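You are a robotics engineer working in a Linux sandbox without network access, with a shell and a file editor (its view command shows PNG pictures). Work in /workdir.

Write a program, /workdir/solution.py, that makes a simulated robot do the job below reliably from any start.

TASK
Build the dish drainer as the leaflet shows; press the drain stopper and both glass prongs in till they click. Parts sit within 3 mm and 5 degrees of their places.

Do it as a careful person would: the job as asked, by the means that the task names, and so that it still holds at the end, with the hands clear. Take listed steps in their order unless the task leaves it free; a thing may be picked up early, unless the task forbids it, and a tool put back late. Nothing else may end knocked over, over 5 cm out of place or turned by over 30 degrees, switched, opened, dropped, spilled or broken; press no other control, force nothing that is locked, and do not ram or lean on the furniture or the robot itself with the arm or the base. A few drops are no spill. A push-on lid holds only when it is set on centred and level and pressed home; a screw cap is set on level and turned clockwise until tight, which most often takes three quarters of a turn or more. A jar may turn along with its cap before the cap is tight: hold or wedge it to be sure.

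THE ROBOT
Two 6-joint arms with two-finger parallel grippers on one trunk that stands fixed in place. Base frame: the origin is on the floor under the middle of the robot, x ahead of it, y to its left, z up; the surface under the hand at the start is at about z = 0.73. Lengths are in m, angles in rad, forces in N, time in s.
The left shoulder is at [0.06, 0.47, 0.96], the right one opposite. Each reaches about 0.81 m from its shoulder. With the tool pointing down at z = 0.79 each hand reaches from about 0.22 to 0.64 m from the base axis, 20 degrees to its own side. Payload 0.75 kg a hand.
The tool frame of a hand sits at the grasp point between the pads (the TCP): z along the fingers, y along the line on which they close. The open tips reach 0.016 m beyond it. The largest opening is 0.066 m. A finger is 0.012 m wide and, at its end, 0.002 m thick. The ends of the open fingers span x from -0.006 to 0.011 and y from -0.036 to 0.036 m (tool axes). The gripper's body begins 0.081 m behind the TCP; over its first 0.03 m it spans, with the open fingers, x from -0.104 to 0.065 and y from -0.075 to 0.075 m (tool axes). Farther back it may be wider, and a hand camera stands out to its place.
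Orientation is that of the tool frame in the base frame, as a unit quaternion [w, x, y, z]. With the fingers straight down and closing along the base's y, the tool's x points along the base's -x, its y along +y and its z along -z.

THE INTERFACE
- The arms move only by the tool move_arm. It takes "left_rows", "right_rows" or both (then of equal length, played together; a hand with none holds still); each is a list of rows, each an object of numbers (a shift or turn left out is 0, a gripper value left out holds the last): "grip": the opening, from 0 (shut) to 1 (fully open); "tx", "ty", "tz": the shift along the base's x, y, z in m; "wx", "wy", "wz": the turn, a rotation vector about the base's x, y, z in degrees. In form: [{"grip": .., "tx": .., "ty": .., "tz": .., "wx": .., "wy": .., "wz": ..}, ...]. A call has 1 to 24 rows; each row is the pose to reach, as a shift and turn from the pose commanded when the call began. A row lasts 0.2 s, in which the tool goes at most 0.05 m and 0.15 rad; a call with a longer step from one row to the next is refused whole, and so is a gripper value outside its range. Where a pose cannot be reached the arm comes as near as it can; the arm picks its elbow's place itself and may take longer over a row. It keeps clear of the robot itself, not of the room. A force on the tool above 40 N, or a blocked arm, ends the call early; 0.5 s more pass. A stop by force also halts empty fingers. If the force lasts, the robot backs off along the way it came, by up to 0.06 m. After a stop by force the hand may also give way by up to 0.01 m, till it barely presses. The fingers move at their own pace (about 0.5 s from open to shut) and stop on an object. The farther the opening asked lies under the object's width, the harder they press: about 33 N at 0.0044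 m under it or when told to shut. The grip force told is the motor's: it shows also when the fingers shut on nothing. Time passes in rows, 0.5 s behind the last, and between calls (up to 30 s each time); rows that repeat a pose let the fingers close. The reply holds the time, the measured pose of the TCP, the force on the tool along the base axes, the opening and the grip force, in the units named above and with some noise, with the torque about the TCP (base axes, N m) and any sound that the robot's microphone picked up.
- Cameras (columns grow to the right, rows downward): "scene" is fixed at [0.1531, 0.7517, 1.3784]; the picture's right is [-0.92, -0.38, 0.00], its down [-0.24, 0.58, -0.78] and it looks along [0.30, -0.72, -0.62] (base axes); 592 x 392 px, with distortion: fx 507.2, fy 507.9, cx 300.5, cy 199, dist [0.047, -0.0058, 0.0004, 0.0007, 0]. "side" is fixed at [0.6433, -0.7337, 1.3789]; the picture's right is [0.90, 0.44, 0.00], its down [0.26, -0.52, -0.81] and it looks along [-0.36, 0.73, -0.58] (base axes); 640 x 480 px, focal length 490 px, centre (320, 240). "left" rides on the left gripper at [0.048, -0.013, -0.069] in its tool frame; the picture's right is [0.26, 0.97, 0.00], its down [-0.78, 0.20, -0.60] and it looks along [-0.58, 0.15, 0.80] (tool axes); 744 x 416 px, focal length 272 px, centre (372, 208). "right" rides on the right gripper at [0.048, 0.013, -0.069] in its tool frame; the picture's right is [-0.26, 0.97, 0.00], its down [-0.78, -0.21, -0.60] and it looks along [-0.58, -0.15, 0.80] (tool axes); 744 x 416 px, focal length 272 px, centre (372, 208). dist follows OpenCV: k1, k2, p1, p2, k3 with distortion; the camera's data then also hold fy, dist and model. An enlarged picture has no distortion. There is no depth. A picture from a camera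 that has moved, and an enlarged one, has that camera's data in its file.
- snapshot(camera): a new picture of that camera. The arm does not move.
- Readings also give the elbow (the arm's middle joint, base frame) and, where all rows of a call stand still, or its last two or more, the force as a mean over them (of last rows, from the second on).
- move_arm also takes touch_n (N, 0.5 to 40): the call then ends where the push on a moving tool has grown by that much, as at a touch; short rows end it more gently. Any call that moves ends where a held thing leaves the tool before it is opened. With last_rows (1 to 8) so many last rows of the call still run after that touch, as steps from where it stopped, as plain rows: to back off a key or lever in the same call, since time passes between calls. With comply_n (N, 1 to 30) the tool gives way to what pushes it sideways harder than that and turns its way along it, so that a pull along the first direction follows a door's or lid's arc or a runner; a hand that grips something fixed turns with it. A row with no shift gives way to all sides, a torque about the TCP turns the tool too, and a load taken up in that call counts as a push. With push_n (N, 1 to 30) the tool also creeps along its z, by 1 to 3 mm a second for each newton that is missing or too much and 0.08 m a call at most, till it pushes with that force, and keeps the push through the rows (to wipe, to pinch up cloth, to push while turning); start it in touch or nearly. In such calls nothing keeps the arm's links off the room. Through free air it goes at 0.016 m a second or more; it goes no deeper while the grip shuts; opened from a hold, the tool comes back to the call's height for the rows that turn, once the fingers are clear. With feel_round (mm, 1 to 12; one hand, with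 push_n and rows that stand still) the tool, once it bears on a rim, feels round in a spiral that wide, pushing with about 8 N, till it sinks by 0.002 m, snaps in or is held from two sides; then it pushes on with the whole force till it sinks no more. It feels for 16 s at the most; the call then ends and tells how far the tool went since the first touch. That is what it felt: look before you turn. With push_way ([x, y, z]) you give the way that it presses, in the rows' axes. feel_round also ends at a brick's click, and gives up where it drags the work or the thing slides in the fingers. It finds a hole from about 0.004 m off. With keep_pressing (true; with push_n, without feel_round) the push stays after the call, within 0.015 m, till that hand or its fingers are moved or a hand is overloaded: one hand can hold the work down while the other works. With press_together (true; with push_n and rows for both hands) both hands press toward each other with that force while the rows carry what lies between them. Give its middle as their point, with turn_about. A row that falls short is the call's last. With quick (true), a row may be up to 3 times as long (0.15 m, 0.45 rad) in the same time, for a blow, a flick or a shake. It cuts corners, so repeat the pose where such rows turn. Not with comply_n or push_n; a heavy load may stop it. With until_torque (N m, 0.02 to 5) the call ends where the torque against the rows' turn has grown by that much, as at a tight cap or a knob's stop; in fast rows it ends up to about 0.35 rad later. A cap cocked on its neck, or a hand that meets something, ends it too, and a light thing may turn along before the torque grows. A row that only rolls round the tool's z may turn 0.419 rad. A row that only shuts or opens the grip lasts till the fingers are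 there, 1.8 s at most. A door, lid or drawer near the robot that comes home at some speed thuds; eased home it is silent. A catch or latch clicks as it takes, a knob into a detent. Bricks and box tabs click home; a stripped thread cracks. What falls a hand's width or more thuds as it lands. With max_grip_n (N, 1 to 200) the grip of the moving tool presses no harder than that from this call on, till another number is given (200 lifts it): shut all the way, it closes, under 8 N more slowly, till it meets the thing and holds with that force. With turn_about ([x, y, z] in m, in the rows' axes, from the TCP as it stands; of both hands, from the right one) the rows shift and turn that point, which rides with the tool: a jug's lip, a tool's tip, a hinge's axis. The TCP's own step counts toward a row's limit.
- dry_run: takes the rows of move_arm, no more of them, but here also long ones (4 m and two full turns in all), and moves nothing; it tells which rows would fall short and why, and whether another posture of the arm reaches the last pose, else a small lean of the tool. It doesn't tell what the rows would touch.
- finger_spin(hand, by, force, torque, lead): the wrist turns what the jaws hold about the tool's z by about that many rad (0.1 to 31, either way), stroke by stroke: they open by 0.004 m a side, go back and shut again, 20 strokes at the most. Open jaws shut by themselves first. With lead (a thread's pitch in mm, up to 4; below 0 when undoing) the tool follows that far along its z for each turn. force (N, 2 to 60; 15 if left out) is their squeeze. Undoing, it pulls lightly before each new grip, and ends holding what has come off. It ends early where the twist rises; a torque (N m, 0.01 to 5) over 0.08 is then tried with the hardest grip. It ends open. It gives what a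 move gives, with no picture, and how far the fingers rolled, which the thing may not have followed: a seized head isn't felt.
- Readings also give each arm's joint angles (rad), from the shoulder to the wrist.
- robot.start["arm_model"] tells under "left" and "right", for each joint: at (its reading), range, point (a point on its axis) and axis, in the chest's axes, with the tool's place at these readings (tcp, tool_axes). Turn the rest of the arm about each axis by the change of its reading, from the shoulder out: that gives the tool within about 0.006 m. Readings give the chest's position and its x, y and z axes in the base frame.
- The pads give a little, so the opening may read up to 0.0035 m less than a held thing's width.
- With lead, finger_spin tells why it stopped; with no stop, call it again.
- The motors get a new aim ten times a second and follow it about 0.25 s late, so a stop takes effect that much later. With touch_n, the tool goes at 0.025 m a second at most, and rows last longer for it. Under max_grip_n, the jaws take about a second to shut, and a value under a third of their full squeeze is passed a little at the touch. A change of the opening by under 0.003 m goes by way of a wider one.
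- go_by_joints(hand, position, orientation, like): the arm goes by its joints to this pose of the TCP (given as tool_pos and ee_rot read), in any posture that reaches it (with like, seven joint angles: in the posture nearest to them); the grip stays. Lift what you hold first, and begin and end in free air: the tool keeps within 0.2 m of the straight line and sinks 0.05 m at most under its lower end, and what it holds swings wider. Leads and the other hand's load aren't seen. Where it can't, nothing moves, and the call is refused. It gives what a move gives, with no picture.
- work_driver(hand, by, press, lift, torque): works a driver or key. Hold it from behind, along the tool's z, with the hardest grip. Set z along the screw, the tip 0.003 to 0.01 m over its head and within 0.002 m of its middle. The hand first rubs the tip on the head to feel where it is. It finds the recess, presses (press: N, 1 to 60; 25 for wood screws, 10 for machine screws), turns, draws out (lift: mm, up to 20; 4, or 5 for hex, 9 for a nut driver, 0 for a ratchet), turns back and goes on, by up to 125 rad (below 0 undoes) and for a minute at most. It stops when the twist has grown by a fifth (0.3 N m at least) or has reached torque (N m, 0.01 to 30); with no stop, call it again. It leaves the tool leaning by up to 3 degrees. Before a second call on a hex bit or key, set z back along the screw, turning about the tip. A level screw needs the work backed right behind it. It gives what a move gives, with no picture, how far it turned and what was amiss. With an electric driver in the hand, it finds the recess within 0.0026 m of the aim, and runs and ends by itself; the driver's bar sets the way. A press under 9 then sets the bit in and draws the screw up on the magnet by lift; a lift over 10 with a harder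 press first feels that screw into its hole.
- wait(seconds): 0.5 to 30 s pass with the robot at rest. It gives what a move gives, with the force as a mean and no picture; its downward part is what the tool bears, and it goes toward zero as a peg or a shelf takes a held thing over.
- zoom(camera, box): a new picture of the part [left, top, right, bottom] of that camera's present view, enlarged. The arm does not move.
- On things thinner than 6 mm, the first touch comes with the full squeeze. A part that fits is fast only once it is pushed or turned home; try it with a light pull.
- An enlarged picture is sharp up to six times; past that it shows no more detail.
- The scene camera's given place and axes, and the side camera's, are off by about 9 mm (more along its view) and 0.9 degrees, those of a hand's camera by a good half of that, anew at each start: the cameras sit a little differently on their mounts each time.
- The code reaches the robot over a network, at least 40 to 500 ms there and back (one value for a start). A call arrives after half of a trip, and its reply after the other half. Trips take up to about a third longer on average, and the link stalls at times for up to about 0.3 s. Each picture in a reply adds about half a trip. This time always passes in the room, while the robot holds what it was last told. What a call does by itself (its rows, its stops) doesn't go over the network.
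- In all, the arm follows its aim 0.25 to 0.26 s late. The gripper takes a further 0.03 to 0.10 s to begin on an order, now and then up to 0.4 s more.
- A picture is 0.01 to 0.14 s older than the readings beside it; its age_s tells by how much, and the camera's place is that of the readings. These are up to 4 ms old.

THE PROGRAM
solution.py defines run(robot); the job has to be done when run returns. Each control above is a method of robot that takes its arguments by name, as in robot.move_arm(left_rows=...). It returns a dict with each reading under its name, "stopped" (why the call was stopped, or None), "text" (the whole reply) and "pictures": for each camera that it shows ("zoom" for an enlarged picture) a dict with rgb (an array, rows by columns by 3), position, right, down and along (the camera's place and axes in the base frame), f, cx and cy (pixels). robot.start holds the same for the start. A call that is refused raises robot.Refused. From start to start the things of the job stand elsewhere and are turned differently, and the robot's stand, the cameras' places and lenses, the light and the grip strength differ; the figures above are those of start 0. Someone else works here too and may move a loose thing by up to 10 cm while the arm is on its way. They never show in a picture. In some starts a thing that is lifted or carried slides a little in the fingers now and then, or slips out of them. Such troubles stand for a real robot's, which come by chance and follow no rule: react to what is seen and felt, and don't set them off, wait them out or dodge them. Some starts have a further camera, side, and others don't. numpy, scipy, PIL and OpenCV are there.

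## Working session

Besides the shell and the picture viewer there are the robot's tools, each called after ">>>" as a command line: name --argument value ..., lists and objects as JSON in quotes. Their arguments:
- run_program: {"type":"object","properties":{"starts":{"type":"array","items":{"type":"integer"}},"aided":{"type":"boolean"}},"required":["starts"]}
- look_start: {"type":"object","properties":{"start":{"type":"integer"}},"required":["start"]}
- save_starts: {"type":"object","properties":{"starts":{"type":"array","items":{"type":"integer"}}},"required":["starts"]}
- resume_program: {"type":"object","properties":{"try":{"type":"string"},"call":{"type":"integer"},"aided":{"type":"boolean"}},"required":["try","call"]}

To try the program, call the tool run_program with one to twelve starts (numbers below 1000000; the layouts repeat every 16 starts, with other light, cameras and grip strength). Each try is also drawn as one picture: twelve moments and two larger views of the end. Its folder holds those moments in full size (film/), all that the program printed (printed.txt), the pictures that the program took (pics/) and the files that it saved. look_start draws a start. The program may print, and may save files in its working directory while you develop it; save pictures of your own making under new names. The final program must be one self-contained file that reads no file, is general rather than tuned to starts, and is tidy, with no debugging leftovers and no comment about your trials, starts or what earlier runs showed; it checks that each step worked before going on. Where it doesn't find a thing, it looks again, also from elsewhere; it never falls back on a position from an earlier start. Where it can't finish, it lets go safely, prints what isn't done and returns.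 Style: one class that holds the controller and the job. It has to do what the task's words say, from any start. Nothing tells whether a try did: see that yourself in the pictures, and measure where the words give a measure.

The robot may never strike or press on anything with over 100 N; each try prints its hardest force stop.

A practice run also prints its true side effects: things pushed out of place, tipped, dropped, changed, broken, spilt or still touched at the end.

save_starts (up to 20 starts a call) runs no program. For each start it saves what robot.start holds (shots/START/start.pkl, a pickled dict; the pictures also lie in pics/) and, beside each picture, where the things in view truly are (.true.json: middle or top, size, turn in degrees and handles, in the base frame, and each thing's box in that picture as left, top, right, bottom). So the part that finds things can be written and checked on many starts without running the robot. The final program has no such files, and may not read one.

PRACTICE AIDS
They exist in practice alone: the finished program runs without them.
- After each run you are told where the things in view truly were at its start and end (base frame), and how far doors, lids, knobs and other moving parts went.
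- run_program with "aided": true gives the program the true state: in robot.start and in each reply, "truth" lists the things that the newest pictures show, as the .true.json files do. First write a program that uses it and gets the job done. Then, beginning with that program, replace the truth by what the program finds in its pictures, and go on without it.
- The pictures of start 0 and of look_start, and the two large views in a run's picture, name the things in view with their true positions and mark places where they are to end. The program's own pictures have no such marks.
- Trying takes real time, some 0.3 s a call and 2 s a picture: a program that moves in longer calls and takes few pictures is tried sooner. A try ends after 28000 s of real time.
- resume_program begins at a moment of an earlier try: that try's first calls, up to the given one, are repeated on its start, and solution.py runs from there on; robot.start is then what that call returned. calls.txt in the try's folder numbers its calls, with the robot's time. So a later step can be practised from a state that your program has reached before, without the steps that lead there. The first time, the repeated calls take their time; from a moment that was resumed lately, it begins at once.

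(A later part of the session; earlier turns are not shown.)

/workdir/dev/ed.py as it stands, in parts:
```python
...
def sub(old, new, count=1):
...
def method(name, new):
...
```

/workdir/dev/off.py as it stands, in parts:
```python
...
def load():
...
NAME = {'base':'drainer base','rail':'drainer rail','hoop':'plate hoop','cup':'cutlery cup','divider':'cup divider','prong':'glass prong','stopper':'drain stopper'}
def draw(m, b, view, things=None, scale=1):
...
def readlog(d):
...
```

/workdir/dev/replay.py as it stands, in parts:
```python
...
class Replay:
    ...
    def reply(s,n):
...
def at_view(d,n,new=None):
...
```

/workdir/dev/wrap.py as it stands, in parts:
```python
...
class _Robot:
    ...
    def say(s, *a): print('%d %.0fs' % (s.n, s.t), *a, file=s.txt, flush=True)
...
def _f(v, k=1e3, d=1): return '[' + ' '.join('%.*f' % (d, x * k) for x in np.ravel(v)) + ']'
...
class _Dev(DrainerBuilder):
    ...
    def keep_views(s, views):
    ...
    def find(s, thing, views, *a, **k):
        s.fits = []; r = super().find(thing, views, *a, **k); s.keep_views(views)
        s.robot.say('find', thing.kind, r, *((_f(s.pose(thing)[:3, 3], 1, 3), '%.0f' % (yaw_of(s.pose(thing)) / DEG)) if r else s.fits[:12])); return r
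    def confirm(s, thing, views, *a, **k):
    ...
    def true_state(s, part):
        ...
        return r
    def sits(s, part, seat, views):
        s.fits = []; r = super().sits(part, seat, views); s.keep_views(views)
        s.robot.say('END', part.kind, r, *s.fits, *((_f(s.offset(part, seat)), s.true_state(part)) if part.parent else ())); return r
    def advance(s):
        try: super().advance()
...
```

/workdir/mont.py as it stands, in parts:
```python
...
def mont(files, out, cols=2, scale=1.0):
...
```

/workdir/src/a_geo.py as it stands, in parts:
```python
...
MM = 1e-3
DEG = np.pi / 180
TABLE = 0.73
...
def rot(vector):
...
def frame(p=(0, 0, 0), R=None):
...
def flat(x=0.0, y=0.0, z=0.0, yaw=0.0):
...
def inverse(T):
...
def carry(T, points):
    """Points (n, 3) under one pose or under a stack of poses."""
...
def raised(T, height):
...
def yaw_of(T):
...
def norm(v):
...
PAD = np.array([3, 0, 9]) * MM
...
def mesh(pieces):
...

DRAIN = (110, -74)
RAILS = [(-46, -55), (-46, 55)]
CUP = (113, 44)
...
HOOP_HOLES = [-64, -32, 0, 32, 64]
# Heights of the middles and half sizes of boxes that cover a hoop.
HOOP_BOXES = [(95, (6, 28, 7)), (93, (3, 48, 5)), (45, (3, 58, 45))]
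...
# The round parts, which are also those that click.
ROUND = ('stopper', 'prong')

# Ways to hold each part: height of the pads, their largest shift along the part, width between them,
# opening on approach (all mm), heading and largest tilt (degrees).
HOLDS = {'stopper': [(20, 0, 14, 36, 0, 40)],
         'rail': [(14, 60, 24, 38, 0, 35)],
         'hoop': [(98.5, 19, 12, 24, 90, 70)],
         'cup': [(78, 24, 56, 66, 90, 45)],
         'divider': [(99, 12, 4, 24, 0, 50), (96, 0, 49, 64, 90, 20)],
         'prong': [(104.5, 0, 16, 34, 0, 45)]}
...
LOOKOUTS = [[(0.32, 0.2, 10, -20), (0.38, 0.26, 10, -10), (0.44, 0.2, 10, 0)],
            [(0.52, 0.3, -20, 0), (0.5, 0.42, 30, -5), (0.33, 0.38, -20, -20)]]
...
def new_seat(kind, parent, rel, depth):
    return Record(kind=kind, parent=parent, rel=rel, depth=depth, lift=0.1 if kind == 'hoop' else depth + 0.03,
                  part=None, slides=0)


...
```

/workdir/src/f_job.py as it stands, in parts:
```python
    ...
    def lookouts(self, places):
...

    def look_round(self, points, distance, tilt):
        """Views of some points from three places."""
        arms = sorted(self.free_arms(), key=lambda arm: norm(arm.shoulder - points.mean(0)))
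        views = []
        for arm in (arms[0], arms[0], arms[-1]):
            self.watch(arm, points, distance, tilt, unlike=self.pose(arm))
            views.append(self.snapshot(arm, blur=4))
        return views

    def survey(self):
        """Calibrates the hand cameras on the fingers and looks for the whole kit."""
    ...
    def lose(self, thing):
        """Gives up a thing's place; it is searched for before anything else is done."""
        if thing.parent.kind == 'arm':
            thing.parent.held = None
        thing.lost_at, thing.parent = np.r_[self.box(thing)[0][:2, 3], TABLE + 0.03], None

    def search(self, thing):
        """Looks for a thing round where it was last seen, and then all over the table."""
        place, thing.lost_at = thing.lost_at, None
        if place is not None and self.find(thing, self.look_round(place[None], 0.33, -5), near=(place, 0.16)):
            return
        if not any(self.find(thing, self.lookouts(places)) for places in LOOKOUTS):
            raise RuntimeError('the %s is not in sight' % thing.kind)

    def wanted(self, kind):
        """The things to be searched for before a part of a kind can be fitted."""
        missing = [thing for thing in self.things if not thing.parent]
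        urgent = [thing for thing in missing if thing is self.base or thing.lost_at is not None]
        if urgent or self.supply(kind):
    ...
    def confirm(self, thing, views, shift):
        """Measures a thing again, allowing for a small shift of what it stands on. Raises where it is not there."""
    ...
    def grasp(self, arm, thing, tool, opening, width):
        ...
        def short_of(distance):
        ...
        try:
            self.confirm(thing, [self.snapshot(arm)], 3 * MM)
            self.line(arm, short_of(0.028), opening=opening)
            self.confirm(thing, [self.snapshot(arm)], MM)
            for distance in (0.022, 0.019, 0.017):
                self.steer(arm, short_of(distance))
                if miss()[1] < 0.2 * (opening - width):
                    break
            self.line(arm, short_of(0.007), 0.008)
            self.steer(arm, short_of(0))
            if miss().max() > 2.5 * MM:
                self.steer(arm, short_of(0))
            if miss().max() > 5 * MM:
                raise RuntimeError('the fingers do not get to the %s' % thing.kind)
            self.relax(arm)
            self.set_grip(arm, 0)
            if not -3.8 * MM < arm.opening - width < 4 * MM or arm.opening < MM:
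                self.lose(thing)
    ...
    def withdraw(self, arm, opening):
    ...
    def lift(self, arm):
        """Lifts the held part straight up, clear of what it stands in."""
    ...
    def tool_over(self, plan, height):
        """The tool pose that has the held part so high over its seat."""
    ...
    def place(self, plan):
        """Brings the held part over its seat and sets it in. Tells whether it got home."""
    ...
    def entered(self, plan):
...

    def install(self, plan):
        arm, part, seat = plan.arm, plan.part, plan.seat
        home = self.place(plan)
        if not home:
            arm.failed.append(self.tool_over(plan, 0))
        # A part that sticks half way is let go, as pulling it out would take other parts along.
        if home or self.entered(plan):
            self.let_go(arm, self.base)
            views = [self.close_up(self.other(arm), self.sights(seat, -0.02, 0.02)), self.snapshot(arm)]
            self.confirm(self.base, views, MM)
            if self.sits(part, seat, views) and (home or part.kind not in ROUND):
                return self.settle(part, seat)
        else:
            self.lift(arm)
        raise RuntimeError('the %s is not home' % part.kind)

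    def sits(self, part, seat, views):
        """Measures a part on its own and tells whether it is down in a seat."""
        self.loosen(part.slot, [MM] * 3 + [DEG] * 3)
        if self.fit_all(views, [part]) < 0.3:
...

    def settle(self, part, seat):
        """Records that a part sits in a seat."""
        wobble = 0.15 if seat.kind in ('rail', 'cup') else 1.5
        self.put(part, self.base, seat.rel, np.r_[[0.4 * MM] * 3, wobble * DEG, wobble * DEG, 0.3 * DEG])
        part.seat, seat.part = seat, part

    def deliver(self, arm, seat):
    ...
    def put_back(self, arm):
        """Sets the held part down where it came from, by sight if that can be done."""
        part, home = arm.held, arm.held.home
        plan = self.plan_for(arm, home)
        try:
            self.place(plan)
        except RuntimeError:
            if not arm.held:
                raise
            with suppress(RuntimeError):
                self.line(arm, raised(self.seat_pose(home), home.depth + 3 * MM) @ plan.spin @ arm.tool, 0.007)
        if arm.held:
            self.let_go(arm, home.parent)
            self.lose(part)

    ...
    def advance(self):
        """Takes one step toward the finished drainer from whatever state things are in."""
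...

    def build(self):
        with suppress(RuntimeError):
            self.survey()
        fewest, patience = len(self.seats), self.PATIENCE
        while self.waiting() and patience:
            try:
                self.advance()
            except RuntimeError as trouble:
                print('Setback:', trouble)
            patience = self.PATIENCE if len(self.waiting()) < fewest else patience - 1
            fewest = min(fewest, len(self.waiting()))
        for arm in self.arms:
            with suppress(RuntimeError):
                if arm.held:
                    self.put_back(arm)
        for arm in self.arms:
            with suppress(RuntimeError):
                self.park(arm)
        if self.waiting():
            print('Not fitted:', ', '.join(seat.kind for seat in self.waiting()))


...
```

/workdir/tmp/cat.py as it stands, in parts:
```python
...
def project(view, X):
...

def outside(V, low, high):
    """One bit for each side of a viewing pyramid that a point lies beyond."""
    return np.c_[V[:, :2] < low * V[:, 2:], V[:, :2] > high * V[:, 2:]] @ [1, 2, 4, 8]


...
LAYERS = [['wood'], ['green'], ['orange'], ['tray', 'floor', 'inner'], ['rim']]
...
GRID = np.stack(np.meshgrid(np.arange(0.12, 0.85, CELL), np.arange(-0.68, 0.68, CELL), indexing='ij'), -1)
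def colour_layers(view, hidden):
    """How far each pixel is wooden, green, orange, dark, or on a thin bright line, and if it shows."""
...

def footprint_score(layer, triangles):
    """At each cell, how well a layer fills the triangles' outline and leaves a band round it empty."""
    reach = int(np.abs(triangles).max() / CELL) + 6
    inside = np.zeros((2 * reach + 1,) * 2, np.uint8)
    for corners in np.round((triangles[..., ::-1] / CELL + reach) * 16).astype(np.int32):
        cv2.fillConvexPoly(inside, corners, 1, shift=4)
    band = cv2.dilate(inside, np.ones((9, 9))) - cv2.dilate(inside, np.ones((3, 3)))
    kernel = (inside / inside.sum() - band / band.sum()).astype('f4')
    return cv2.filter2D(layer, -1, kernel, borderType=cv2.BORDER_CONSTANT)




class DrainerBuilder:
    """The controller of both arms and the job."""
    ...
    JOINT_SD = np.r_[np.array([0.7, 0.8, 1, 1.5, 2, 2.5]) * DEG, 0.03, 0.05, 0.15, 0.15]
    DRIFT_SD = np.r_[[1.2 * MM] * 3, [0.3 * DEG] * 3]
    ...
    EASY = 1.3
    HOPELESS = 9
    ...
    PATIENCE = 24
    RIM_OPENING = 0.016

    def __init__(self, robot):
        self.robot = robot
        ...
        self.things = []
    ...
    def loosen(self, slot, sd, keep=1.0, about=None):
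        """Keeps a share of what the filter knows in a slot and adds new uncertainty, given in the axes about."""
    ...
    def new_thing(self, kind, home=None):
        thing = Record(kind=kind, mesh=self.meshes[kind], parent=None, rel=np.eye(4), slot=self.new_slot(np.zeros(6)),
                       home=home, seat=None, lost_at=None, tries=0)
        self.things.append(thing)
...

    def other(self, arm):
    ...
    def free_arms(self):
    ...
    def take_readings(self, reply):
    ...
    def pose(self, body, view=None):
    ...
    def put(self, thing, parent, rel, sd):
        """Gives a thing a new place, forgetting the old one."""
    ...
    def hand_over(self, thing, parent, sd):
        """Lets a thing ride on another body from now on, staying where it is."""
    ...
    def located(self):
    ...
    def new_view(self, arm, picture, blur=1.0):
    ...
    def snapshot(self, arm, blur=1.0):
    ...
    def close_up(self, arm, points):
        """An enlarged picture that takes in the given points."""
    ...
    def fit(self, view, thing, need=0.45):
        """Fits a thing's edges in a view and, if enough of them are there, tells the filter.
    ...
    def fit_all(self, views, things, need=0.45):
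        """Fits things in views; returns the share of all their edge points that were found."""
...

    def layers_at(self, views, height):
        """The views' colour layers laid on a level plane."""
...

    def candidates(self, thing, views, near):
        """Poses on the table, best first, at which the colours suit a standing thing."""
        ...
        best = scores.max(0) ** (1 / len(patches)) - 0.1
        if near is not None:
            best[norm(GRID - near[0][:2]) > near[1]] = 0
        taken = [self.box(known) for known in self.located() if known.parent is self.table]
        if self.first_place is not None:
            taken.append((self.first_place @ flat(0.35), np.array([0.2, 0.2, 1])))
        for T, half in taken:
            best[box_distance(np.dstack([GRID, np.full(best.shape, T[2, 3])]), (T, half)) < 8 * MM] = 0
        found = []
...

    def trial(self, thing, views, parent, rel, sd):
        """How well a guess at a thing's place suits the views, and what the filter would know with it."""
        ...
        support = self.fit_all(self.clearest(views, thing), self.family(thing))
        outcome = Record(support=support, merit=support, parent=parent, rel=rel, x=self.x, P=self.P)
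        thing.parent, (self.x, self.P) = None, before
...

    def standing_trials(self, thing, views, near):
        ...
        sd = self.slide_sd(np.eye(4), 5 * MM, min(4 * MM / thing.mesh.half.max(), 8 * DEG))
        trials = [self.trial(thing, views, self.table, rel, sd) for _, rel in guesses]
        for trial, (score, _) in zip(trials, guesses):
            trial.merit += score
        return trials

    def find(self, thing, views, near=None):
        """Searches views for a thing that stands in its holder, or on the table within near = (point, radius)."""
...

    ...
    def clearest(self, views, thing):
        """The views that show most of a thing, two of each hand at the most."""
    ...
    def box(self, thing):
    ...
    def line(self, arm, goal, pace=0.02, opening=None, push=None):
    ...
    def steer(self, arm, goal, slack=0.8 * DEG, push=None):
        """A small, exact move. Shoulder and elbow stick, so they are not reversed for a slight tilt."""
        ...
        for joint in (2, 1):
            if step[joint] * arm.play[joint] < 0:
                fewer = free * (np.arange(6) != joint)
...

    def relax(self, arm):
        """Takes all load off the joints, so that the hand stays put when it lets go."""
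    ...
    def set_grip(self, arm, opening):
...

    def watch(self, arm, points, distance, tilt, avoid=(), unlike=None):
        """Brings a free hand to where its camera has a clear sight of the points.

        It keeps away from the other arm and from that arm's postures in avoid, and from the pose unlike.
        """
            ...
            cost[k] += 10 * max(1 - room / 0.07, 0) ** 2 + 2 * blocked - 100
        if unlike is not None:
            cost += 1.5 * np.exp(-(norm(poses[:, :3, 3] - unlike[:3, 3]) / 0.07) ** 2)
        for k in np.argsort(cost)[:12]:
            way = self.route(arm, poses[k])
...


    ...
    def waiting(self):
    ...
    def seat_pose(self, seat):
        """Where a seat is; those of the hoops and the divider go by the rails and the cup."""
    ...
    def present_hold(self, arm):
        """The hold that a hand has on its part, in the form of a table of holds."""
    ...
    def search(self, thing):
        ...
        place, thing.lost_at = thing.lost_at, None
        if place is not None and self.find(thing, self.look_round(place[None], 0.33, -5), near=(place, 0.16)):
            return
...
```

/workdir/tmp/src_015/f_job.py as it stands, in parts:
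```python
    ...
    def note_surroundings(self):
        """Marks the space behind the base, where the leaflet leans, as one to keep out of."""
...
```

View /workdir/tmp/a.png

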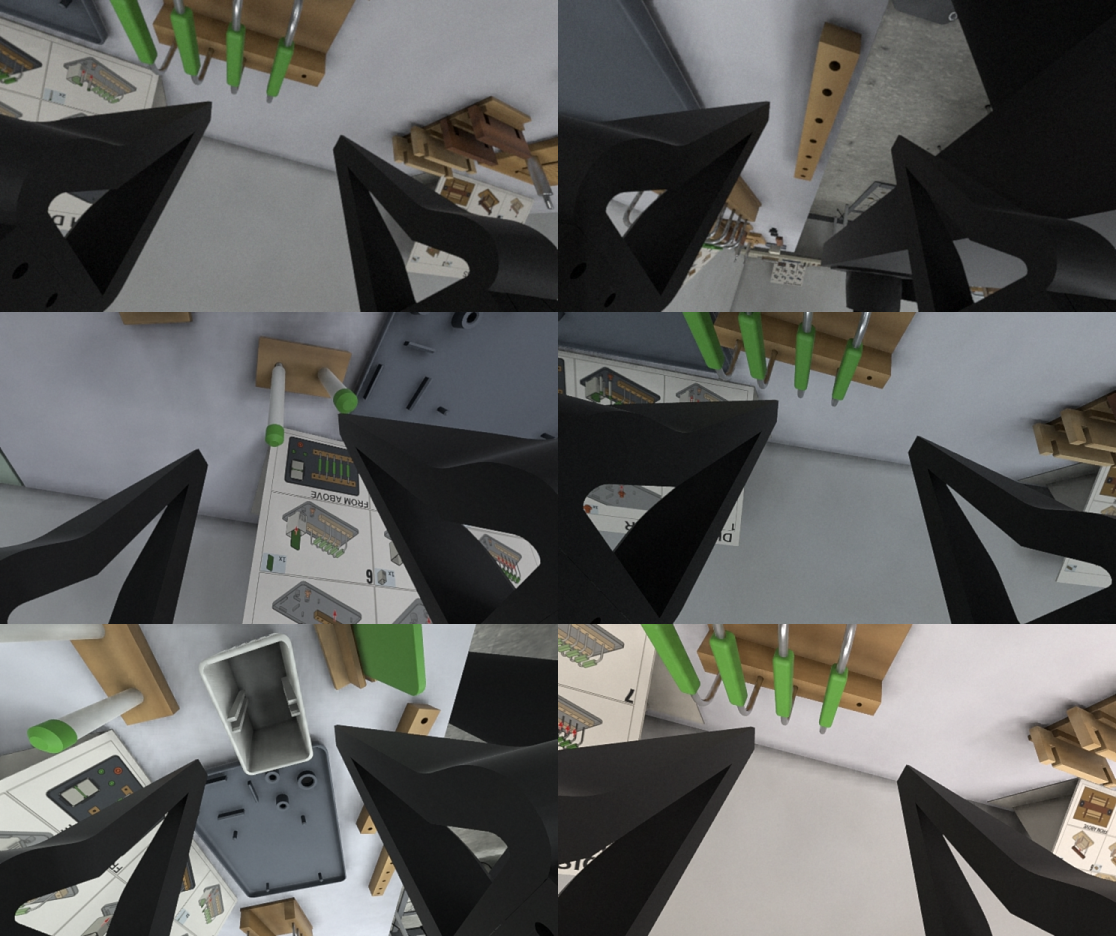

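```bash
cd /workdir/dev; python3 - <<'E'
from ed import *
sub('''def footprint_score(layer, triangles):''','''def edge_layers(view):
    """How much more of an edge each pixel has than its surroundings, for eight directions across the edge."""
    L = np.log(cv2.GaussianBlur(view.image, (0, 0), 0.8) + 10)
    gradient = cv2.Sobel(L, -1, 1, 0) + 1j * cv2.Sobel(L, -1, 0, 1)
    layers = []
    for angle in np.arange(8) * np.pi / 8:
        g = gradient * np.exp(-1j * angle)
        height = np.maximum(np.abs(g.real) - 1.5 * np.abs(g.imag), 0).max(2).astype('f4')
        edge = cv2.dilate(height ** 2 / (height ** 2 + 0.2 ** 2), np.ones((2, 2)))
        layers.append(cv2.GaussianBlur(edge, (0, 0), 1.2) - 0.7 * cv2.blur(edge, (31, 31)))
    return np.stack(layers, -1)


def likeness(view, clues, outline, poses):
    """A quick score for many poses in camera axes: edges under the outline, and the colour under its painted points."""
    X, R = carry(poses, outline.points), poses[:, :3, :3]
    offset = np.einsum('nij,ni->nj', R, poses[:, :3, 3])
    one, two = (offset @ N.T + (N * outline.points).sum(1) < 0 for N in outline.normals)
    shows = (one != two) | (outline.sharp & one)
    across = np.cross(X, outline.directions @ np.swapaxes(R, 1, 2))
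    direction = np.round(np.arctan2(across[..., 1], across[..., 0]) * 8 / np.pi).astype(int) % 8
    v, u = pixel_of(view, X)
    edges = (clues[v, u, direction] * shows).sum(1) / (shows.sum(1) + 1)
    return 2 * edges + clues[v, u, 8][:, outline.painted].mean(1)


def footprint_score(layer, triangles):''')
sub('''def outside(V, low, high):''','''def pixel_of(view, X):
    """Rows and columns of points in camera axes, held to the picture's border."""
    uv = np.clip(project(view, X) + 0.5, 0, view.size - 1).astype(int)
    return uv[..., 1], uv[..., 0]


def outside(V, low, high):''')
sub('''DRAIN = (110, -74)
''','''def outline_of(model, paint, count=240):
    """Points spread along a model's edges, taken from the middle of those that have a certain paint."""
    A, D = model.V[model.edges[:, 0]], np.diff(model.V[model.edges], axis=1)[:, 0]
    length = np.r_[0, np.cumsum(norm(D))]
    s = (np.arange(count) + 0.5) * length[-1] / count
    k = np.searchsorted(length, s) - 1
    points, painted = A[k] + ((s - length[k]) / norm(D[k]))[:, None] * D[k], model.paint[model.pairs[k, 0]] == paint
    middle = points[painted].mean(0)
    return Record(points=points - middle, middle=middle, painted=painted, directions=D[k], sharp=model.sharp[k],
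                  normals=model.N[model.pairs[k].T])


DRAIN = (110, -74)
''')
sub('''ROUND = ('stopper', 'prong')
''','''ROUND = ('stopper', 'prong')
# The paint by which a part that has fallen over is spotted.
TELLTALE = {'stopper': 'orange', 'rail': 'wood', 'hoop': 'green', 'divider': 'green', 'prong': 'green'}
''')
method('layers_at','''
    def covered(self, view, things, margin):
        """The pixels on some things or within a margin of them."""
        W, mask = inverse(self.pose(view.camera, view)), np.zeros(view.image.shape[:2], np.uint8)
        for thing in things:
            corners = carry(W @ self.pose(thing, view), thing.mesh.V)[thing.mesh.F]
            for triangle in project(view, corners[corners[..., 2].max(1) > 0]):
                cv2.fillConvexPoly(mask, np.clip(triangle, -5000, 5000).astype(np.int32), 1)
        return cv2.dilate(mask, np.ones((2 * margin + 1,) * 2)) > 0

    def layers_of(self, view):
        if view.layers is None:
            view.layers = colour_layers(view, self.covered(view, [view.fingers], 4))
        return view.layers

    def layers_at(self, views, height):
        """The views' colour layers laid on a level plane."""
        total = 0
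        for view in views:
            X = carry(inverse(self.pose(view.camera, view)), np.dstack([GRID, np.full(GRID.shape[:2], TABLE + height)]))
            total = total + cv2.remap(self.layers_of(view), project(view, X).astype('f4'), None, cv2.INTER_LINEAR)
        return total[..., :-1] / np.maximum(total[..., -1:], 0.7)
''')
sub('''    def find(self, thing, views, near=None):''','''    def clues(self, view, paint):
        """A view's edge layers and the layer of a paint, saying nothing where known things of that paint are."""
        layers = self.layers_of(view)
        clues = np.dstack([edge_layers(view), cv2.dilate(layers[..., LAYERS.index([paint])], np.ones((3, 3)))])
        blind = self.covered(view, [t for t in self.located() if paint in t.mesh.paint], 2) | (layers[..., -1] == 0)
        blind[[0, -1]] = blind[:, [0, -1]] = True
        clues[blind] = [0] * 8 + [0.3]
        return clues

    def fallen_trials(self, part, views, near):
        """Trials of a part that may lie any way up: random poses on spots of its colour climb toward a likeness."""
        self.fit_all(views, self.located())
        outline = outline_of(part.mesh, TELLTALE[part.kind])
        sights = [(view, self.clues(view, TELLTALE[part.kind]), inverse(self.pose(view.camera, view))) for view in views]
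        cells = GRID[self.open_cells(near)]
        spots = np.vstack([np.c_[cells, np.full(len(cells), TABLE + height)] for height in np.arange(0.003, 0.15, 0.006)])
        colour = sum(clues[(*pixel_of(view, carry(W, spots)), 8)] - 0.3 for view, clues, W in sights)
        if colour.max() < 0.5:
            return []
        spots = self.random.choice(spots[colour > 0.7 * colour.max()], 4000)
        poses = np.array([frame(*guess) for guess in zip(spots, Rotation.random(len(spots), self.random).as_matrix())])

        def score(stack):
            return sum(likeness(view, clues, outline, W @ stack) for view, clues, W in sights)

        poses = poses[np.argsort(-score(poses))]
        for count in np.geomspace(60, 6, 24).astype(int):
            shape = (count, 24, 6)
            steps = self.random.standard_t(2, shape) * (self.random.random(shape) < 0.35) * np.sqrt(count / 60)
            steps[:, 0] = 0
            steps = np.reshape([frame(s[:3] * 4 * MM, rot(s[3:] * 14 * DEG)) for s in steps.reshape(-1, 6)], (count, -1, 4, 4))
            brood = poses[:count, None] @ steps
            scores = score(brood.reshape(-1, 4, 4)).reshape(count, -1)
            poses = brood[np.arange(count), scores.argmax(1)][np.argsort(-scores.max(1))]
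        sd = [2 * MM] * 3 + [min(2 * MM / part.mesh.half.max(), 6 * DEG)] * 3
        return [self.trial(part, views, self.table, inverse(self.pose(self.table)) @ T @ frame(-outline.middle), sd)
                for T in poses]

    def find(self, thing, views, near=None):''')
sub('''        if near is not None:
            best[norm(GRID - near[0][:2]) > near[1]] = 0
        taken = [self.box(known) for known in self.located() if known.parent is self.table]
        if self.first_place is not None:
            taken.append((self.first_place @ flat(0.35), np.array([0.2, 0.2, 1])))
        for T, half in taken:
''','''        best[~self.open_cells(near)] = 0
        for T, half in [self.box(known) for known in self.located() if known.parent is self.table]:
''')
sub('''    def candidates(self, thing, views, near):''','''    def open_cells(self, near):
        """The cells to search: those near a point, if one is given, but for the ones under the leaflet."""
        cells = np.ones(GRID.shape[:2], bool) if near is None else norm(GRID - near[:2]) < 0.16
        if self.first_place is not None:
            cells &= np.abs(GRID - self.first_place[:2, 3] - [0.35, 0]).max(2) > 0.21
        return cells

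    def candidates(self, thing, views, near):''')
sub("near=(place, 0.16)","near=place")
E
cat > t23.py <<'E'
"fallen search on old data: t23.py run n kind"
from replay import *
m=load(); ims=[]
for arg in sys.argv[1:]:
    d,n,kind,nv=arg.split(':'); m_,b,views=at_view(d,int(n),new=m); views=views[-int(nv):]
    tr=[t for x in readlog(d) if x[0] in('snapshot','zoom') and int(n)-12<x[1]<=int(n) for t in x[3]['truth'] if t['name']==NAME[kind] and t['tilt']>8 and t['centre'][2]<.86]
    t=tr[-1]; c=np.array(t['centre'])
    parts=[p for p in b.things if p.kind==kind]
    part=next((p for p in parts if p.parent is None),None) or min(parts,key=lambda p:m.norm(b.box(p)[0][:3,3]-c))
    part.parent=None; t0=time.time()
    T=b.fallen_trials(part,views,c+[.02,.02,0]); print(arg,'truth',{(tuple(t['centre']),t['tilt']) for t in tr},'%.1fs'%(time.time()-t0))
    for o in T:
        part.parent,part.rel,b.x,b.P=o.parent,o.rel,o.x,o.P
        print('   %.2f'%o.support,b.box(part)[0][:3,3].round(3),round(np.degrees(np.arccos(b.pose(part)[2,2]))),end='')
    print()
    if not T: continue
    o=max(T,key=lambda o:o.support); part.parent,part.rel,b.x,b.P=o.parent,o.rel,o.x,o.P
    for v in (b.clearest(views,part)*2)[:2]:
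        uv=m.project(v,m.carry(m.inverse(b.pose(v.camera,v)),[b.box(part)[0][:3,3]]))[0]; r=40 if kind=='stopper' else 100; s=150/r
        im=np.pad(draw(m,b,v,[part],s),((150,150),(150,150),(0,0))); u,w=np.clip(uv*s,0,v.size*s).astype(int); ims.append(im[w:w+300,u:u+300])
mont(ims,'/workdir/tmp/a.png',4)
E
python3 t23.py 018_start0:79:stopper:6 018_start1:95:stopper:6 018_start9:83:stopper:6 018_start9:83:prong:6 018_start9:237:hoop:6 018_start0:239:hoop:6 018_start0:239:rail:6 018_start1:266:hoop:6
```

```text
MISMATCH 24 snapshot move_arm
018_start0:79:stopper:6 truth {((0.306, -0.303, 0.744), 67)} 3.8s
   0.62 [ 0.306 -0.295  0.745] 1   0.62 [ 0.306 -0.295  0.745] 1   0.62 [ 0.306 -0.295  0.745] 1   0.61 [ 0.306 -0.295  0.745] 1   0.61 [ 0.306 -0.295  0.745] 1   0.62 [ 0.306 -0.295  0.745] 1Traceback (most recent call last):
  File "/workdir/dev/t23.py", line 5, in <module>
    d,n,kind,nv=arg.split(':'); m_,b,views=at_view(d,int(n),new=m); views=views[-int(nv):]
                                           ~~~~~~~^^^^^^^^^^^^^^^^
  File "/workdir/dev/replay.py", line 34, in at_view
    try: b.build()
         ~~~~~~~^^
  File "/workdir/tmp/sol_018.py", line 1405, in build
    self.advance()
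    ~~~~~~~~~~~~^^
  File "/workdir/tmp/sol_018.py", line 1396, in advance
    self.install(plan)
    ~~~~~~~~~~~~^^^^^^
  File "/workdir/tmp/sol_018.py", line 1330, in install
    self.place(plan)
    ~~~~~~~~~~^^^^^^
  File "/workdir/tmp/sol_018.py", line 1305, in place
    if not self.inspect(plan, first=True):
           ~~~~~~~~~~~~^^^^^^^^^^^^^^^^^^
  File "/workdir/tmp/sol_018.py", line 1258, in inspect
    views = [self.snapshot(watcher) if first else self.close_up(watcher, points), self.snapshot(arm)]
             ~~~~~~~~~~~~~^^^^^^^^^
  File "/workdir/tmp/sol_018.py", line 661, in snapshot
    return self.new_view(arm, self.robot.snapshot(camera=arm.name)['pictures'][arm.name], blur)
                              ~~~~~~~~~~~~~~~~~~~~~~~~~~~~~~~~~~~~~~~~~~~~~~~~^^^^^^^^^^
KeyError: 'left'
```

```bash
cd /workdir/dev; rm -f ../tmp/state_018*; python3 - <<'E'
s=open('t23.py').read()
s=s.replace("m_,b,views=at_view(d,int(n),new=m); views=views[-int(nv):]","""r=Replay(d,10**6); b=m.DrainerBuilder(r); views=[]
    def view(k):
        x=r.reply(k); b.take_readings(x); c=list(x['pictures'])[0]; return b.new_view(b.arms[c=='right'],x['pictures'][c],blur=5)
    v0=[b.new_view(a,r.start['pictures'][a.name],blur=8) for a in b.arms]; [b.fit(v,v.fingers) for v in v0]; v0+=[view(k) for k in range(2,13,2)]
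    for t in [t for t in b.things if not t.parent]: b.find(t,v0)
    views=[view(k) for k in range(int(n)-2*int(nv)+2,int(n)+1,2)]
    if int(n)>200:
        for t in b.things:
            if t.kind in('hoop','rail'): t.parent=None""")
open('t23.py','w').write(s)
E
python3 t23.py 018_start0:79:stopper:6 018_start1:95:stopper:6 018_start9:83:stopper:6 018_start9:83:prong:6 018_start9:237:hoop:6 018_start0:239:hoop:6 018_start0:239:rail:6 018_start1:266:hoop:5
```

```text
Traceback (most recent call last):
  File "/workdir/dev/t23.py", line 8, in <module>
    v0=[b.new_view(a,r.start['pictures'][a.name],blur=8) for a in b.arms]; [b.fit(v,v.fingers) for v in v0]; v0+=[view(k) for k in range(2,13,2)]
                                                                                                                  ~~~~^^^
  File "/workdir/dev/t23.py", line 7, in view
    x=r.reply(k); b.take_readings(x); c=list(x['pictures'])[0]; return b.new_view(b.arms[c=='right'],x['pictures'][c],blur=5)
                  ~~~~~~~~~~~~~~~^^^
  File "/workdir/tmp/cat.py", line 696, in take_readings
    w, *xyz = reply[arm.name + '_ee_rot']
              ~~~~~^^^^^^^^^^^^^^^^^^^^^^
KeyError: 'left_ee_rot'
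```

View /workdir/tmp/a.png

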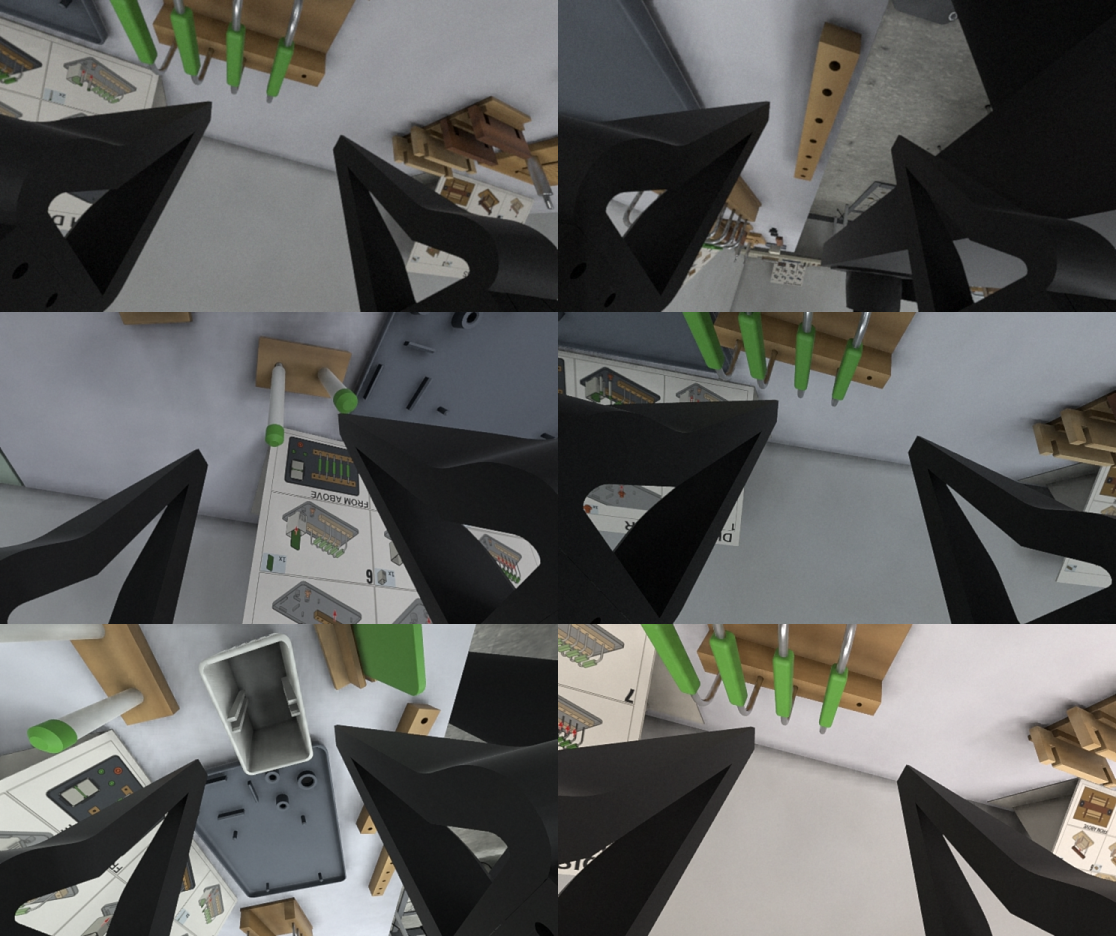

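```bash
cd /workdir/dev; sed -i 's/b.take_readings(x); c=/b.take_readings(r.L[k-1][3]); c=/' t23.py; python3 t23.py 018_start0:79:stopper:6 018_start1:95:stopper:6 018_start9:83:stopper:6 018_start9:83:prong:6 018_start9:237:hoop:6 018_start0:239:hoop:6 018_start0:239:rail:6 018_start1:266:hoop:5
```

```text
018_start0:79:stopper:6 truth {((0.306, -0.303, 0.744), 67)} 3.9s
   0.48 [ 0.302 -0.311  0.727] 15   0.55 [ 0.303 -0.309  0.748] 21   0.55 [ 0.304 -0.308  0.749] 22   0.55 [ 0.304 -0.309  0.749] 20   0.55 [ 0.303 -0.309  0.742] 26   0.55 [ 0.304 -0.308  0.752] 26
018_start1:95:stopper:6 truth {((0.331, -0.296, 0.741), 111)} 3.7s
   0.66 [ 0.326 -0.301  0.735] 159   0.64 [ 0.326 -0.302  0.732] 159   0.59 [ 0.327 -0.301  0.733] 159   0.67 [ 0.327 -0.301  0.737] 159   0.64 [ 0.326 -0.302  0.73 ] 158   0.54 [ 0.327 -0.301  0.737] 159
018_start9:83:stopper:6 truth {((0.387, -0.319, 0.741), 111)} 3.8s
   0.45 [ 0.386 -0.318  0.74 ] 23   0.50 [ 0.386 -0.316  0.74 ] 49   0.57 [ 0.386 -0.316  0.739] 55   0.46 [ 0.386 -0.316  0.74 ] 44   0.45 [ 0.386 -0.317  0.736] 46   0.48 [ 0.386 -0.316  0.74 ] 47
018_start9:83:prong:6 truth {((0.565, -0.307, 0.798), 21)} 3.8s
   0.72 [ 0.565 -0.304  0.8  ] 21   0.74 [ 0.567 -0.305  0.797] 21   0.72 [ 0.605 -0.314  0.805] 34   0.69 [ 0.605 -0.314  0.812] 39   0.51 [ 0.564 -0.289  0.874] 143   0.66 [ 0.602 -0.317  0.81 ] 36
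018_start9:237:hoop:6 truth {((0.523, -0.059, 0.754), 101), ((0.413, 0.087, 0.761), 86), ((0.499, 0.002, 0.751), 97), ((0.501, -0.135, 0.757), 99), ((0.394, -0.052, 0.76), 104)} 3.7s
   0.71 [0.409 0.091 0.762] 85   0.70 [0.409 0.091 0.761] 85   0.70 [0.409 0.091 0.761] 85   0.70 [0.409 0.091 0.761] 85   0.70 [0.409 0.091 0.762] 86   0.70 [0.409 0.091 0.761] 85
018_start0:239:hoop:6 truth {((0.53, 0.063, 0.752), 92), ((0.485, 0.097, 0.752), 90), ((0.533, 0.002, 0.76), 96), ((0.522, 0.045, 0.759), 101)} 3.8s
   0.69 [0.528 0.06  0.751] 92   0.71 [0.528 0.061 0.751] 92   0.63 [0.519 0.042 0.759] 102   0.68 [0.526 0.059 0.751] 91   0.45 [0.517 0.045 0.758] 105   0.42 [0.53  0.066 0.776] 124
018_start0:239:rail:6 truth {((0.434, -0.097, 0.761), 25)} 3.8s
   0.75 [0.47  0.031 0.749] 179   0.76 [ 0.431 -0.101  0.761] 156   0.77 [ 0.431 -0.101  0.761] 156   0.76 [ 0.431 -0.101  0.761] 24   0.76 [ 0.431 -0.101  0.761] 24   0.61 [ 0.432 -0.102  0.762] 112
018_start1:266:hoop:5 truth {((0.536, 0.069, 0.774), 90), ((0.587, 0.028, 0.757), 88), ((0.558, 0.125, 0.76), 104), ((0.589, 0.177, 0.754), 99), ((0.597, 0.093, 0.753), 81)} 3.4s
   0.39 [0.622 0.126 0.702] 47   0.51 [0.529 0.066 0.769] 85   0.40 [0.635 0.152 0.717] 73   0.54 [0.529 0.066 0.77 ] 81   0.43 [0.617 0.126 0.705] 48   0.43 [0.636 0.146 0.716] 69
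```

```bash
cd /workdir/dev; python3 - <<'E'
from ed import *
method('fallen_trials','''
    def climb(self, poses, score):
        """Improves the best of many poses by random steps; returns a few unlike ones with their scores."""
        poses = poses[np.argsort(-score(poses))]
        for count in np.geomspace(60, 6, 24).astype(int):
            shape = (count, 24, 6)
            steps = self.random.standard_t(2, shape) * (self.random.random(shape) < 0.35) * np.sqrt(count / 60)
            steps[:, 0] = 0
            brood = np.array([[T @ frame(step[:3] * 4 * MM, rot(step[3:] * 14 * DEG)) for step in row]
                              for T, row in zip(poses, steps)])
            scores = score(brood.reshape(-1, 4, 4)).reshape(count, -1)
            poses, scores = brood[np.arange(count), scores.argmax(1)], scores.max(1)
            alike = cdist(*[(poses[:, :3, 2:] * [0.04, 1]).reshape(count, -1)] * 2) < 0.012
            order = np.argsort((alike & (scores > scores[:, None])).sum(1) * 3 / count - scores)
            poses, scores = poses[order], scores[order]
        return poses, scores

    def fallen_trials(self, part, views, near):
        """Trials of a part that may lie any way up, beginning with random poses on spots of its colour."""
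        self.fit_all(views, self.located())
        outline = outline_of(part.mesh, TELLTALE[part.kind])
        sights = [(view, self.clues(view, TELLTALE[part.kind]), inverse(self.pose(view.camera, view))) for view in views]
        cells = GRID[self.open_cells(near)]
        spots = np.vstack([np.c_[cells, np.full(len(cells), TABLE + height)] for height in np.arange(0.003, 0.15, 0.006)])
        colour = sum(clues[(*pixel_of(view, carry(W, spots)), 8)] - 0.3 for view, clues, W in sights)
        if colour.max(initial=0) < 0.5:
            return []

        def score(poses):
            sunk = np.maximum(TABLE - 4 * MM - carry(poses, outline.points[::4])[..., 2].min(1), 0)
            # A rail looks the same upside down.
            inverted = (part.kind == 'rail') & (poses[:, 2, 2] < -0.1)
            return sum(likeness(view, clues, outline, W @ poses) for view, clues, W in sights) - 30 * sunk - inverted

        spots = self.random.choice(spots[colour > 0.7 * colour.max()], 4000)
        turns = Rotation.from_quat(self.random.normal(size=(len(spots), 4))).as_matrix()
        poses, scores = self.climb(np.array([frame(*guess) for guess in zip(spots, turns)]), score)
        sd = [2 * MM] * 3 + [min(2 * MM / part.mesh.half.max(), 6 * DEG)] * 3
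        return [self.trial(part, views, self.table, inverse(self.pose(self.table)) @ T @ frame(-outline.middle), sd,
                           0.5 * score / len(views)) for T, score in zip(poses, scores)]
''')
sub("def trial(self, thing, views, parent, rel, sd):","def trial(self, thing, views, parent, rel, sd, score=0.0):")
sub("merit=support, parent","merit=support + score, parent")
sub('''        trials = [self.trial(thing, views, self.table, rel, sd) for _, rel in guesses]
        for trial, (score, _) in zip(trials, guesses):
            trial.merit += score
        return trials
''','''        return [self.trial(thing, views, self.table, rel, sd, score) for score, rel in guesses]
''')
method('find','''
    def find(self, thing, views, near=None):
        """Searches views for a thing, near a point or all over the table. One that was handled may have fallen over."""
        def best_of(trials):
            return sorted((trial for trial in trials if trial.support > 0.45), key=lambda trial: trial.merit)[-1:]

        home = thing.home
        if home and home.parent is not self.table:
            found = best_of([self.trial(thing, views, home.parent, home.rel, [2 * MM, MM, MM] + [2 * DEG] * 3)])
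        else:
            found = best_of(self.standing_trials(thing, views, near))
        if thing.handled and thing.kind in TELLTALE:
            found += best_of(self.fallen_trials(thing, views, near))
        if found:
            best = found[-1] if found[-1].support > found[0].support + 0.04 else found[0]
            thing.parent, thing.rel, self.x, self.P = best.parent, best.rel, best.x, best.P
            thing.lost_at = None
        if self.base.parent and self.first_place is None:
            self.note_surroundings()
        return bool(found)
''')
sub("home=home, seat=None, lost_at=None, tries=0)","home=home, seat=None, lost_at=None, handled=False, tries=0)")
sub('''            self.line(arm, short_of(0.007), 0.008)
''','''            thing.handled = True
            self.line(arm, short_of(0.007), 0.008)
''')
method('look_round','''
    def look_round(self, place, distance, tilt):
        """Views of a place from three sides."""
        arms = sorted(self.free_arms(), key=lambda arm: norm(arm.shoulder - place))
        views = []
        for arm in (arms[0], arms[0], arms[-1]):
            before = [self.pose(view.arm, view) for view in views]
            if not self.watch(arm, place[None], distance, tilt, unlike=before):
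                arm = arms[0]
                self.watch(arm, place[None], distance, tilt, unlike=before)
            views.append(self.snapshot(arm, blur=4))
        return views
''')
sub('''        if unlike is not None:
            cost += 1.5 * np.exp(-(norm(poses[:, :3, 3] - unlike[:3, 3]) / 0.07) ** 2)
''','''        for T in unlike:
            cost += 1.5 * np.exp(-(norm(((poses - T) @ arm.camera.rel)[:, :3, 3]) / 0.08) ** 2)
''')
sub("avoid=(), unlike=None):","avoid=(), unlike=()):")
sub("and from the pose unlike.","and from the poses in unlike.")
sub("thing.lost_at, thing.parent = np.r_[self.box(thing)[0][:2, 3], TABLE + 0.03], None","thing.lost_at, thing.parent = np.minimum(self.box(thing)[0][:3, 3], [np.inf, np.inf, TABLE + 0.05]), None")
method('search','''
    def search(self, thing):
        """Looks for a thing round where it was last seen, and then all over the table."""
        place, thing.lost_at = thing.lost_at, None
        if place is None or not self.find(thing, self.look_round(place, 0.33, -5), place):
            if not any(self.find(thing, self.lookouts(places)) for places in LOOKOUTS):
                raise RuntimeError('the %s is not in sight' % thing.kind)
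        # Which way up a fallen part lies shows only from close by.
        if thing.handled and thing.kind in TELLTALE:
            self.lose(thing)
            self.find(thing, self.look_round(thing.lost_at, 0.16 + thing.mesh.half.max(), 0), thing.lost_at)
''')
sub("if step[joint] * arm.play[joint] < 0:","if step[joint] * arm.play[joint] <= 0:")
method('let_go','''
    def overhang(self, seat, T, point):
        """How far a point, given in the axes T, is out of the upright plane of a hoop's seat."""
        return carry(inverse(self.seat_pose(seat)) @ T, [point])[0, 0]

    def stand_up(self, plan, opening):
        """Leaves a hoop upright in its loose holes: the fingers, barely open, bring its top over its feet."""
        arm, hoop, seat = plan.arm, plan.part, plan.seat

        def look():
            self.put(hoop, self.base, seat.rel, self.wobble(seat))
            self.confirm(self.base, self.seat_views(plan), 0.5 * MM)

        aim = 0.0
        for _ in range(3):
            self.set_grip(arm, self.HOOP_CAGE)
            look()
            for _ in range(3):
                miss = aim - self.overhang(seat, self.pose(arm), PAD)
                if abs(miss) > 0.4 * MM:
                    self.steer(arm, frame(miss * self.seat_pose(seat)[:3, 0]) @ self.pose(arm), 2 * DEG)
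            self.set_grip(arm, opening)
            look()
            top = self.overhang(seat, self.pose(hoop), HOOP_TOP)
            if abs(top) < 2 * MM:
                break
            aim -= 0.8 * MM * np.sign(top)

    def let_go(self, plan, home=False):
        arm, opening = plan.arm, self.present_hold(plan.arm).opening[0]
        self.hand_over(plan.part, plan.seat.parent, [0.7 * MM] * 3 + [DEG] * 3)
        arm.held = None
        try:
            if home and plan.part.kind == 'hoop':
                self.relax(arm)
                self.stand_up(plan, opening)
        finally:
            self.withdraw(arm, opening)

    def seat_views(self, plan):
        return [self.close_up(self.other(plan.arm), self.sights(plan.seat, -0.02, 0.02)), self.snapshot(plan.arm)]
''')
method('install','''
    def install(self, plan):
        arm, part, seat = plan.arm, plan.part, plan.seat
        home = self.place(plan)
        if not home:
            arm.failed.append(self.tool_over(plan, 0))
        # A part that sticks half way is let go, as pulling it out would take other parts along.
        if home or self.entered(plan):
            self.let_go(plan, home)
            views = self.seat_views(plan)
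            self.confirm(self.base, views, MM)
            if not self.shows(part, views):
                self.lose(part)
            elif self.sits(part, seat) and (home or part.kind not in ROUND):
                return self.settle(part, seat)
        else:
            self.lift(arm)
        raise RuntimeError('the %s is not home' % part.kind)
''')
method('sits','''
    def shows(self, part, views):
        """Measures a part on its own and tells whether it is there."""
        self.loosen(part.slot, [MM] * 3 + [DEG] * 3)
        return self.fit_all(views, [part]) > 0.3

    def sits(self, part, seat):
        aside, height = self.offset(part, seat)
        return aside < 5 * MM and height < 3 * MM

    def wobble(self, seat):
        """How far a part may be off within its seat."""
        roll, pitch = {'rail': (0.15, 0.15), 'cup': (0.15, 0.15), 'hoop': (0.3, 2.5)}.get(seat.kind, (1.5, 1.5))
        return np.r_[[0.4 * MM] * 3, roll * DEG, pitch * DEG, 0.3 * DEG]
''')
method('settle','''
    def settle(self, part, seat):
        """Records that a part sits in a seat."""
        self.put(part, self.base, seat.rel, self.wobble(seat))
        part.seat, seat.part = seat, part
''')
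sub('''            self.let_go(arm, home.parent)
''','''            self.let_go(plan)
''')
sub('''    RIM_OPENING = 0.016
''','''    RIM_OPENING = 0.016
    HOOP_CAGE = 0.0135
''')
sub('''# Heights of the middles and half''','''HOOP_TOP = (0, 0, 95 * MM)
# Heights of the middles and half''')
sub("part=None, slides=0)","part=None, slides=0, redone=0)")
sub('''    def build(self):
        with suppress(RuntimeError):
            self.survey()
        fewest, patience = len(self.seats), self.PATIENCE
        while self.waiting() and patience:
            try:
                self.advance()
''','''    def review(self):
        """Looks the drainer over, and opens the seat of a part that is out of place or of the hoop that leans most."""
        views = self.look_round(raised(self.pose(self.base), 0.05)[:3, 3], 0.3, 0)
        for seat in self.seats:
            self.settle(seat.part, seat)
        self.confirm(self.base, views, 3 * MM)
        leans = [abs(self.overhang(seat, self.pose(seat.part), HOOP_TOP)) * (seat.kind == 'hoop' and seat.redone < 2)
                 for seat in self.seats]
        for seat in self.seats:
            part = seat.part
            if not (self.shows(part, views) and self.sits(part, seat)):
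                if not (self.shows(part, self.look_round(self.box(part)[0][:3, 3], 0.2, 10)) and self.sits(part, seat)):
                    part.seat = seat.part = None
                    return self.lose(part)
            self.settle(part, seat)
        if max(leans) > 2.5 * MM:
            seat = self.seats[np.argmax(leans)]
            seat.part.seat = seat.part = None
            seat.redone, seat.slides = seat.redone + 1, 2

    def build(self):
        with suppress(RuntimeError):
            self.survey()
        fewest, patience = len(self.seats), self.PATIENCE
        while patience:
            try:
                if not self.waiting():
                    self.review()
                if not self.waiting():
                    break
                self.advance()
''')
sub('''    def sits(s, part, seat, views):
        s.fits = []; r = super().sits(part, seat, views); s.keep_views(views)
        s.robot.say('END', part.kind, r, *s.fits, *((_f(s.offset(part, seat)), s.true_state(part)) if part.parent else ())); return r
''','''    def shows(s, part, views):
        s.fits = []; r = super().shows(part, views); s.keep_views(views)
        if not r: s.robot.say('UNSEEN', part.kind, *s.fits)
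        return r
    def sits(s, part, seat):
        r = super().sits(part, seat); s.robot.say('END', part.kind, r, *s.fits, _f(s.offset(part, seat)), s.true_state(part)); return r
    def overhang(s, seat, T, point):
        r = super().overhang(seat, T, point)
        if seat.kind == 'hoop':
            h = min((t for t in s.located() if t.kind == 'hoop'), key=lambda t: s.offset(t, seat)[0])
            s.robot.say('  OVER', 'pad' if point is PAD else 'top', '%.1f' % (r * 1e3), s.true_state(h))
        return r
    def review(s):
        s.robot.say('REVIEW'); super().review()
''')
sub("'%.0f' % (yaw_of(s.pose(thing)) / DEG)) if r","'%.0f' % (yaw_of(s.pose(thing)) / DEG), thing.parent.kind, s.true_state(thing) if thing.kind in HOLDS and s.base.parent else '') if r")
E
grep -n "def review" -A25 ../src/f_job.py | head -5
```

```text
415:    def review(self):
416-        """Looks the drainer over, and opens the seat of a part that is out of place or of the hoop that leans most."""
417-        views = self.look_round(raised(self.pose(self.base), 0.05)[:3, 3], 0.3, 0)
418-        for seat in self.seats:
419-            self.settle(seat.part, seat)
```

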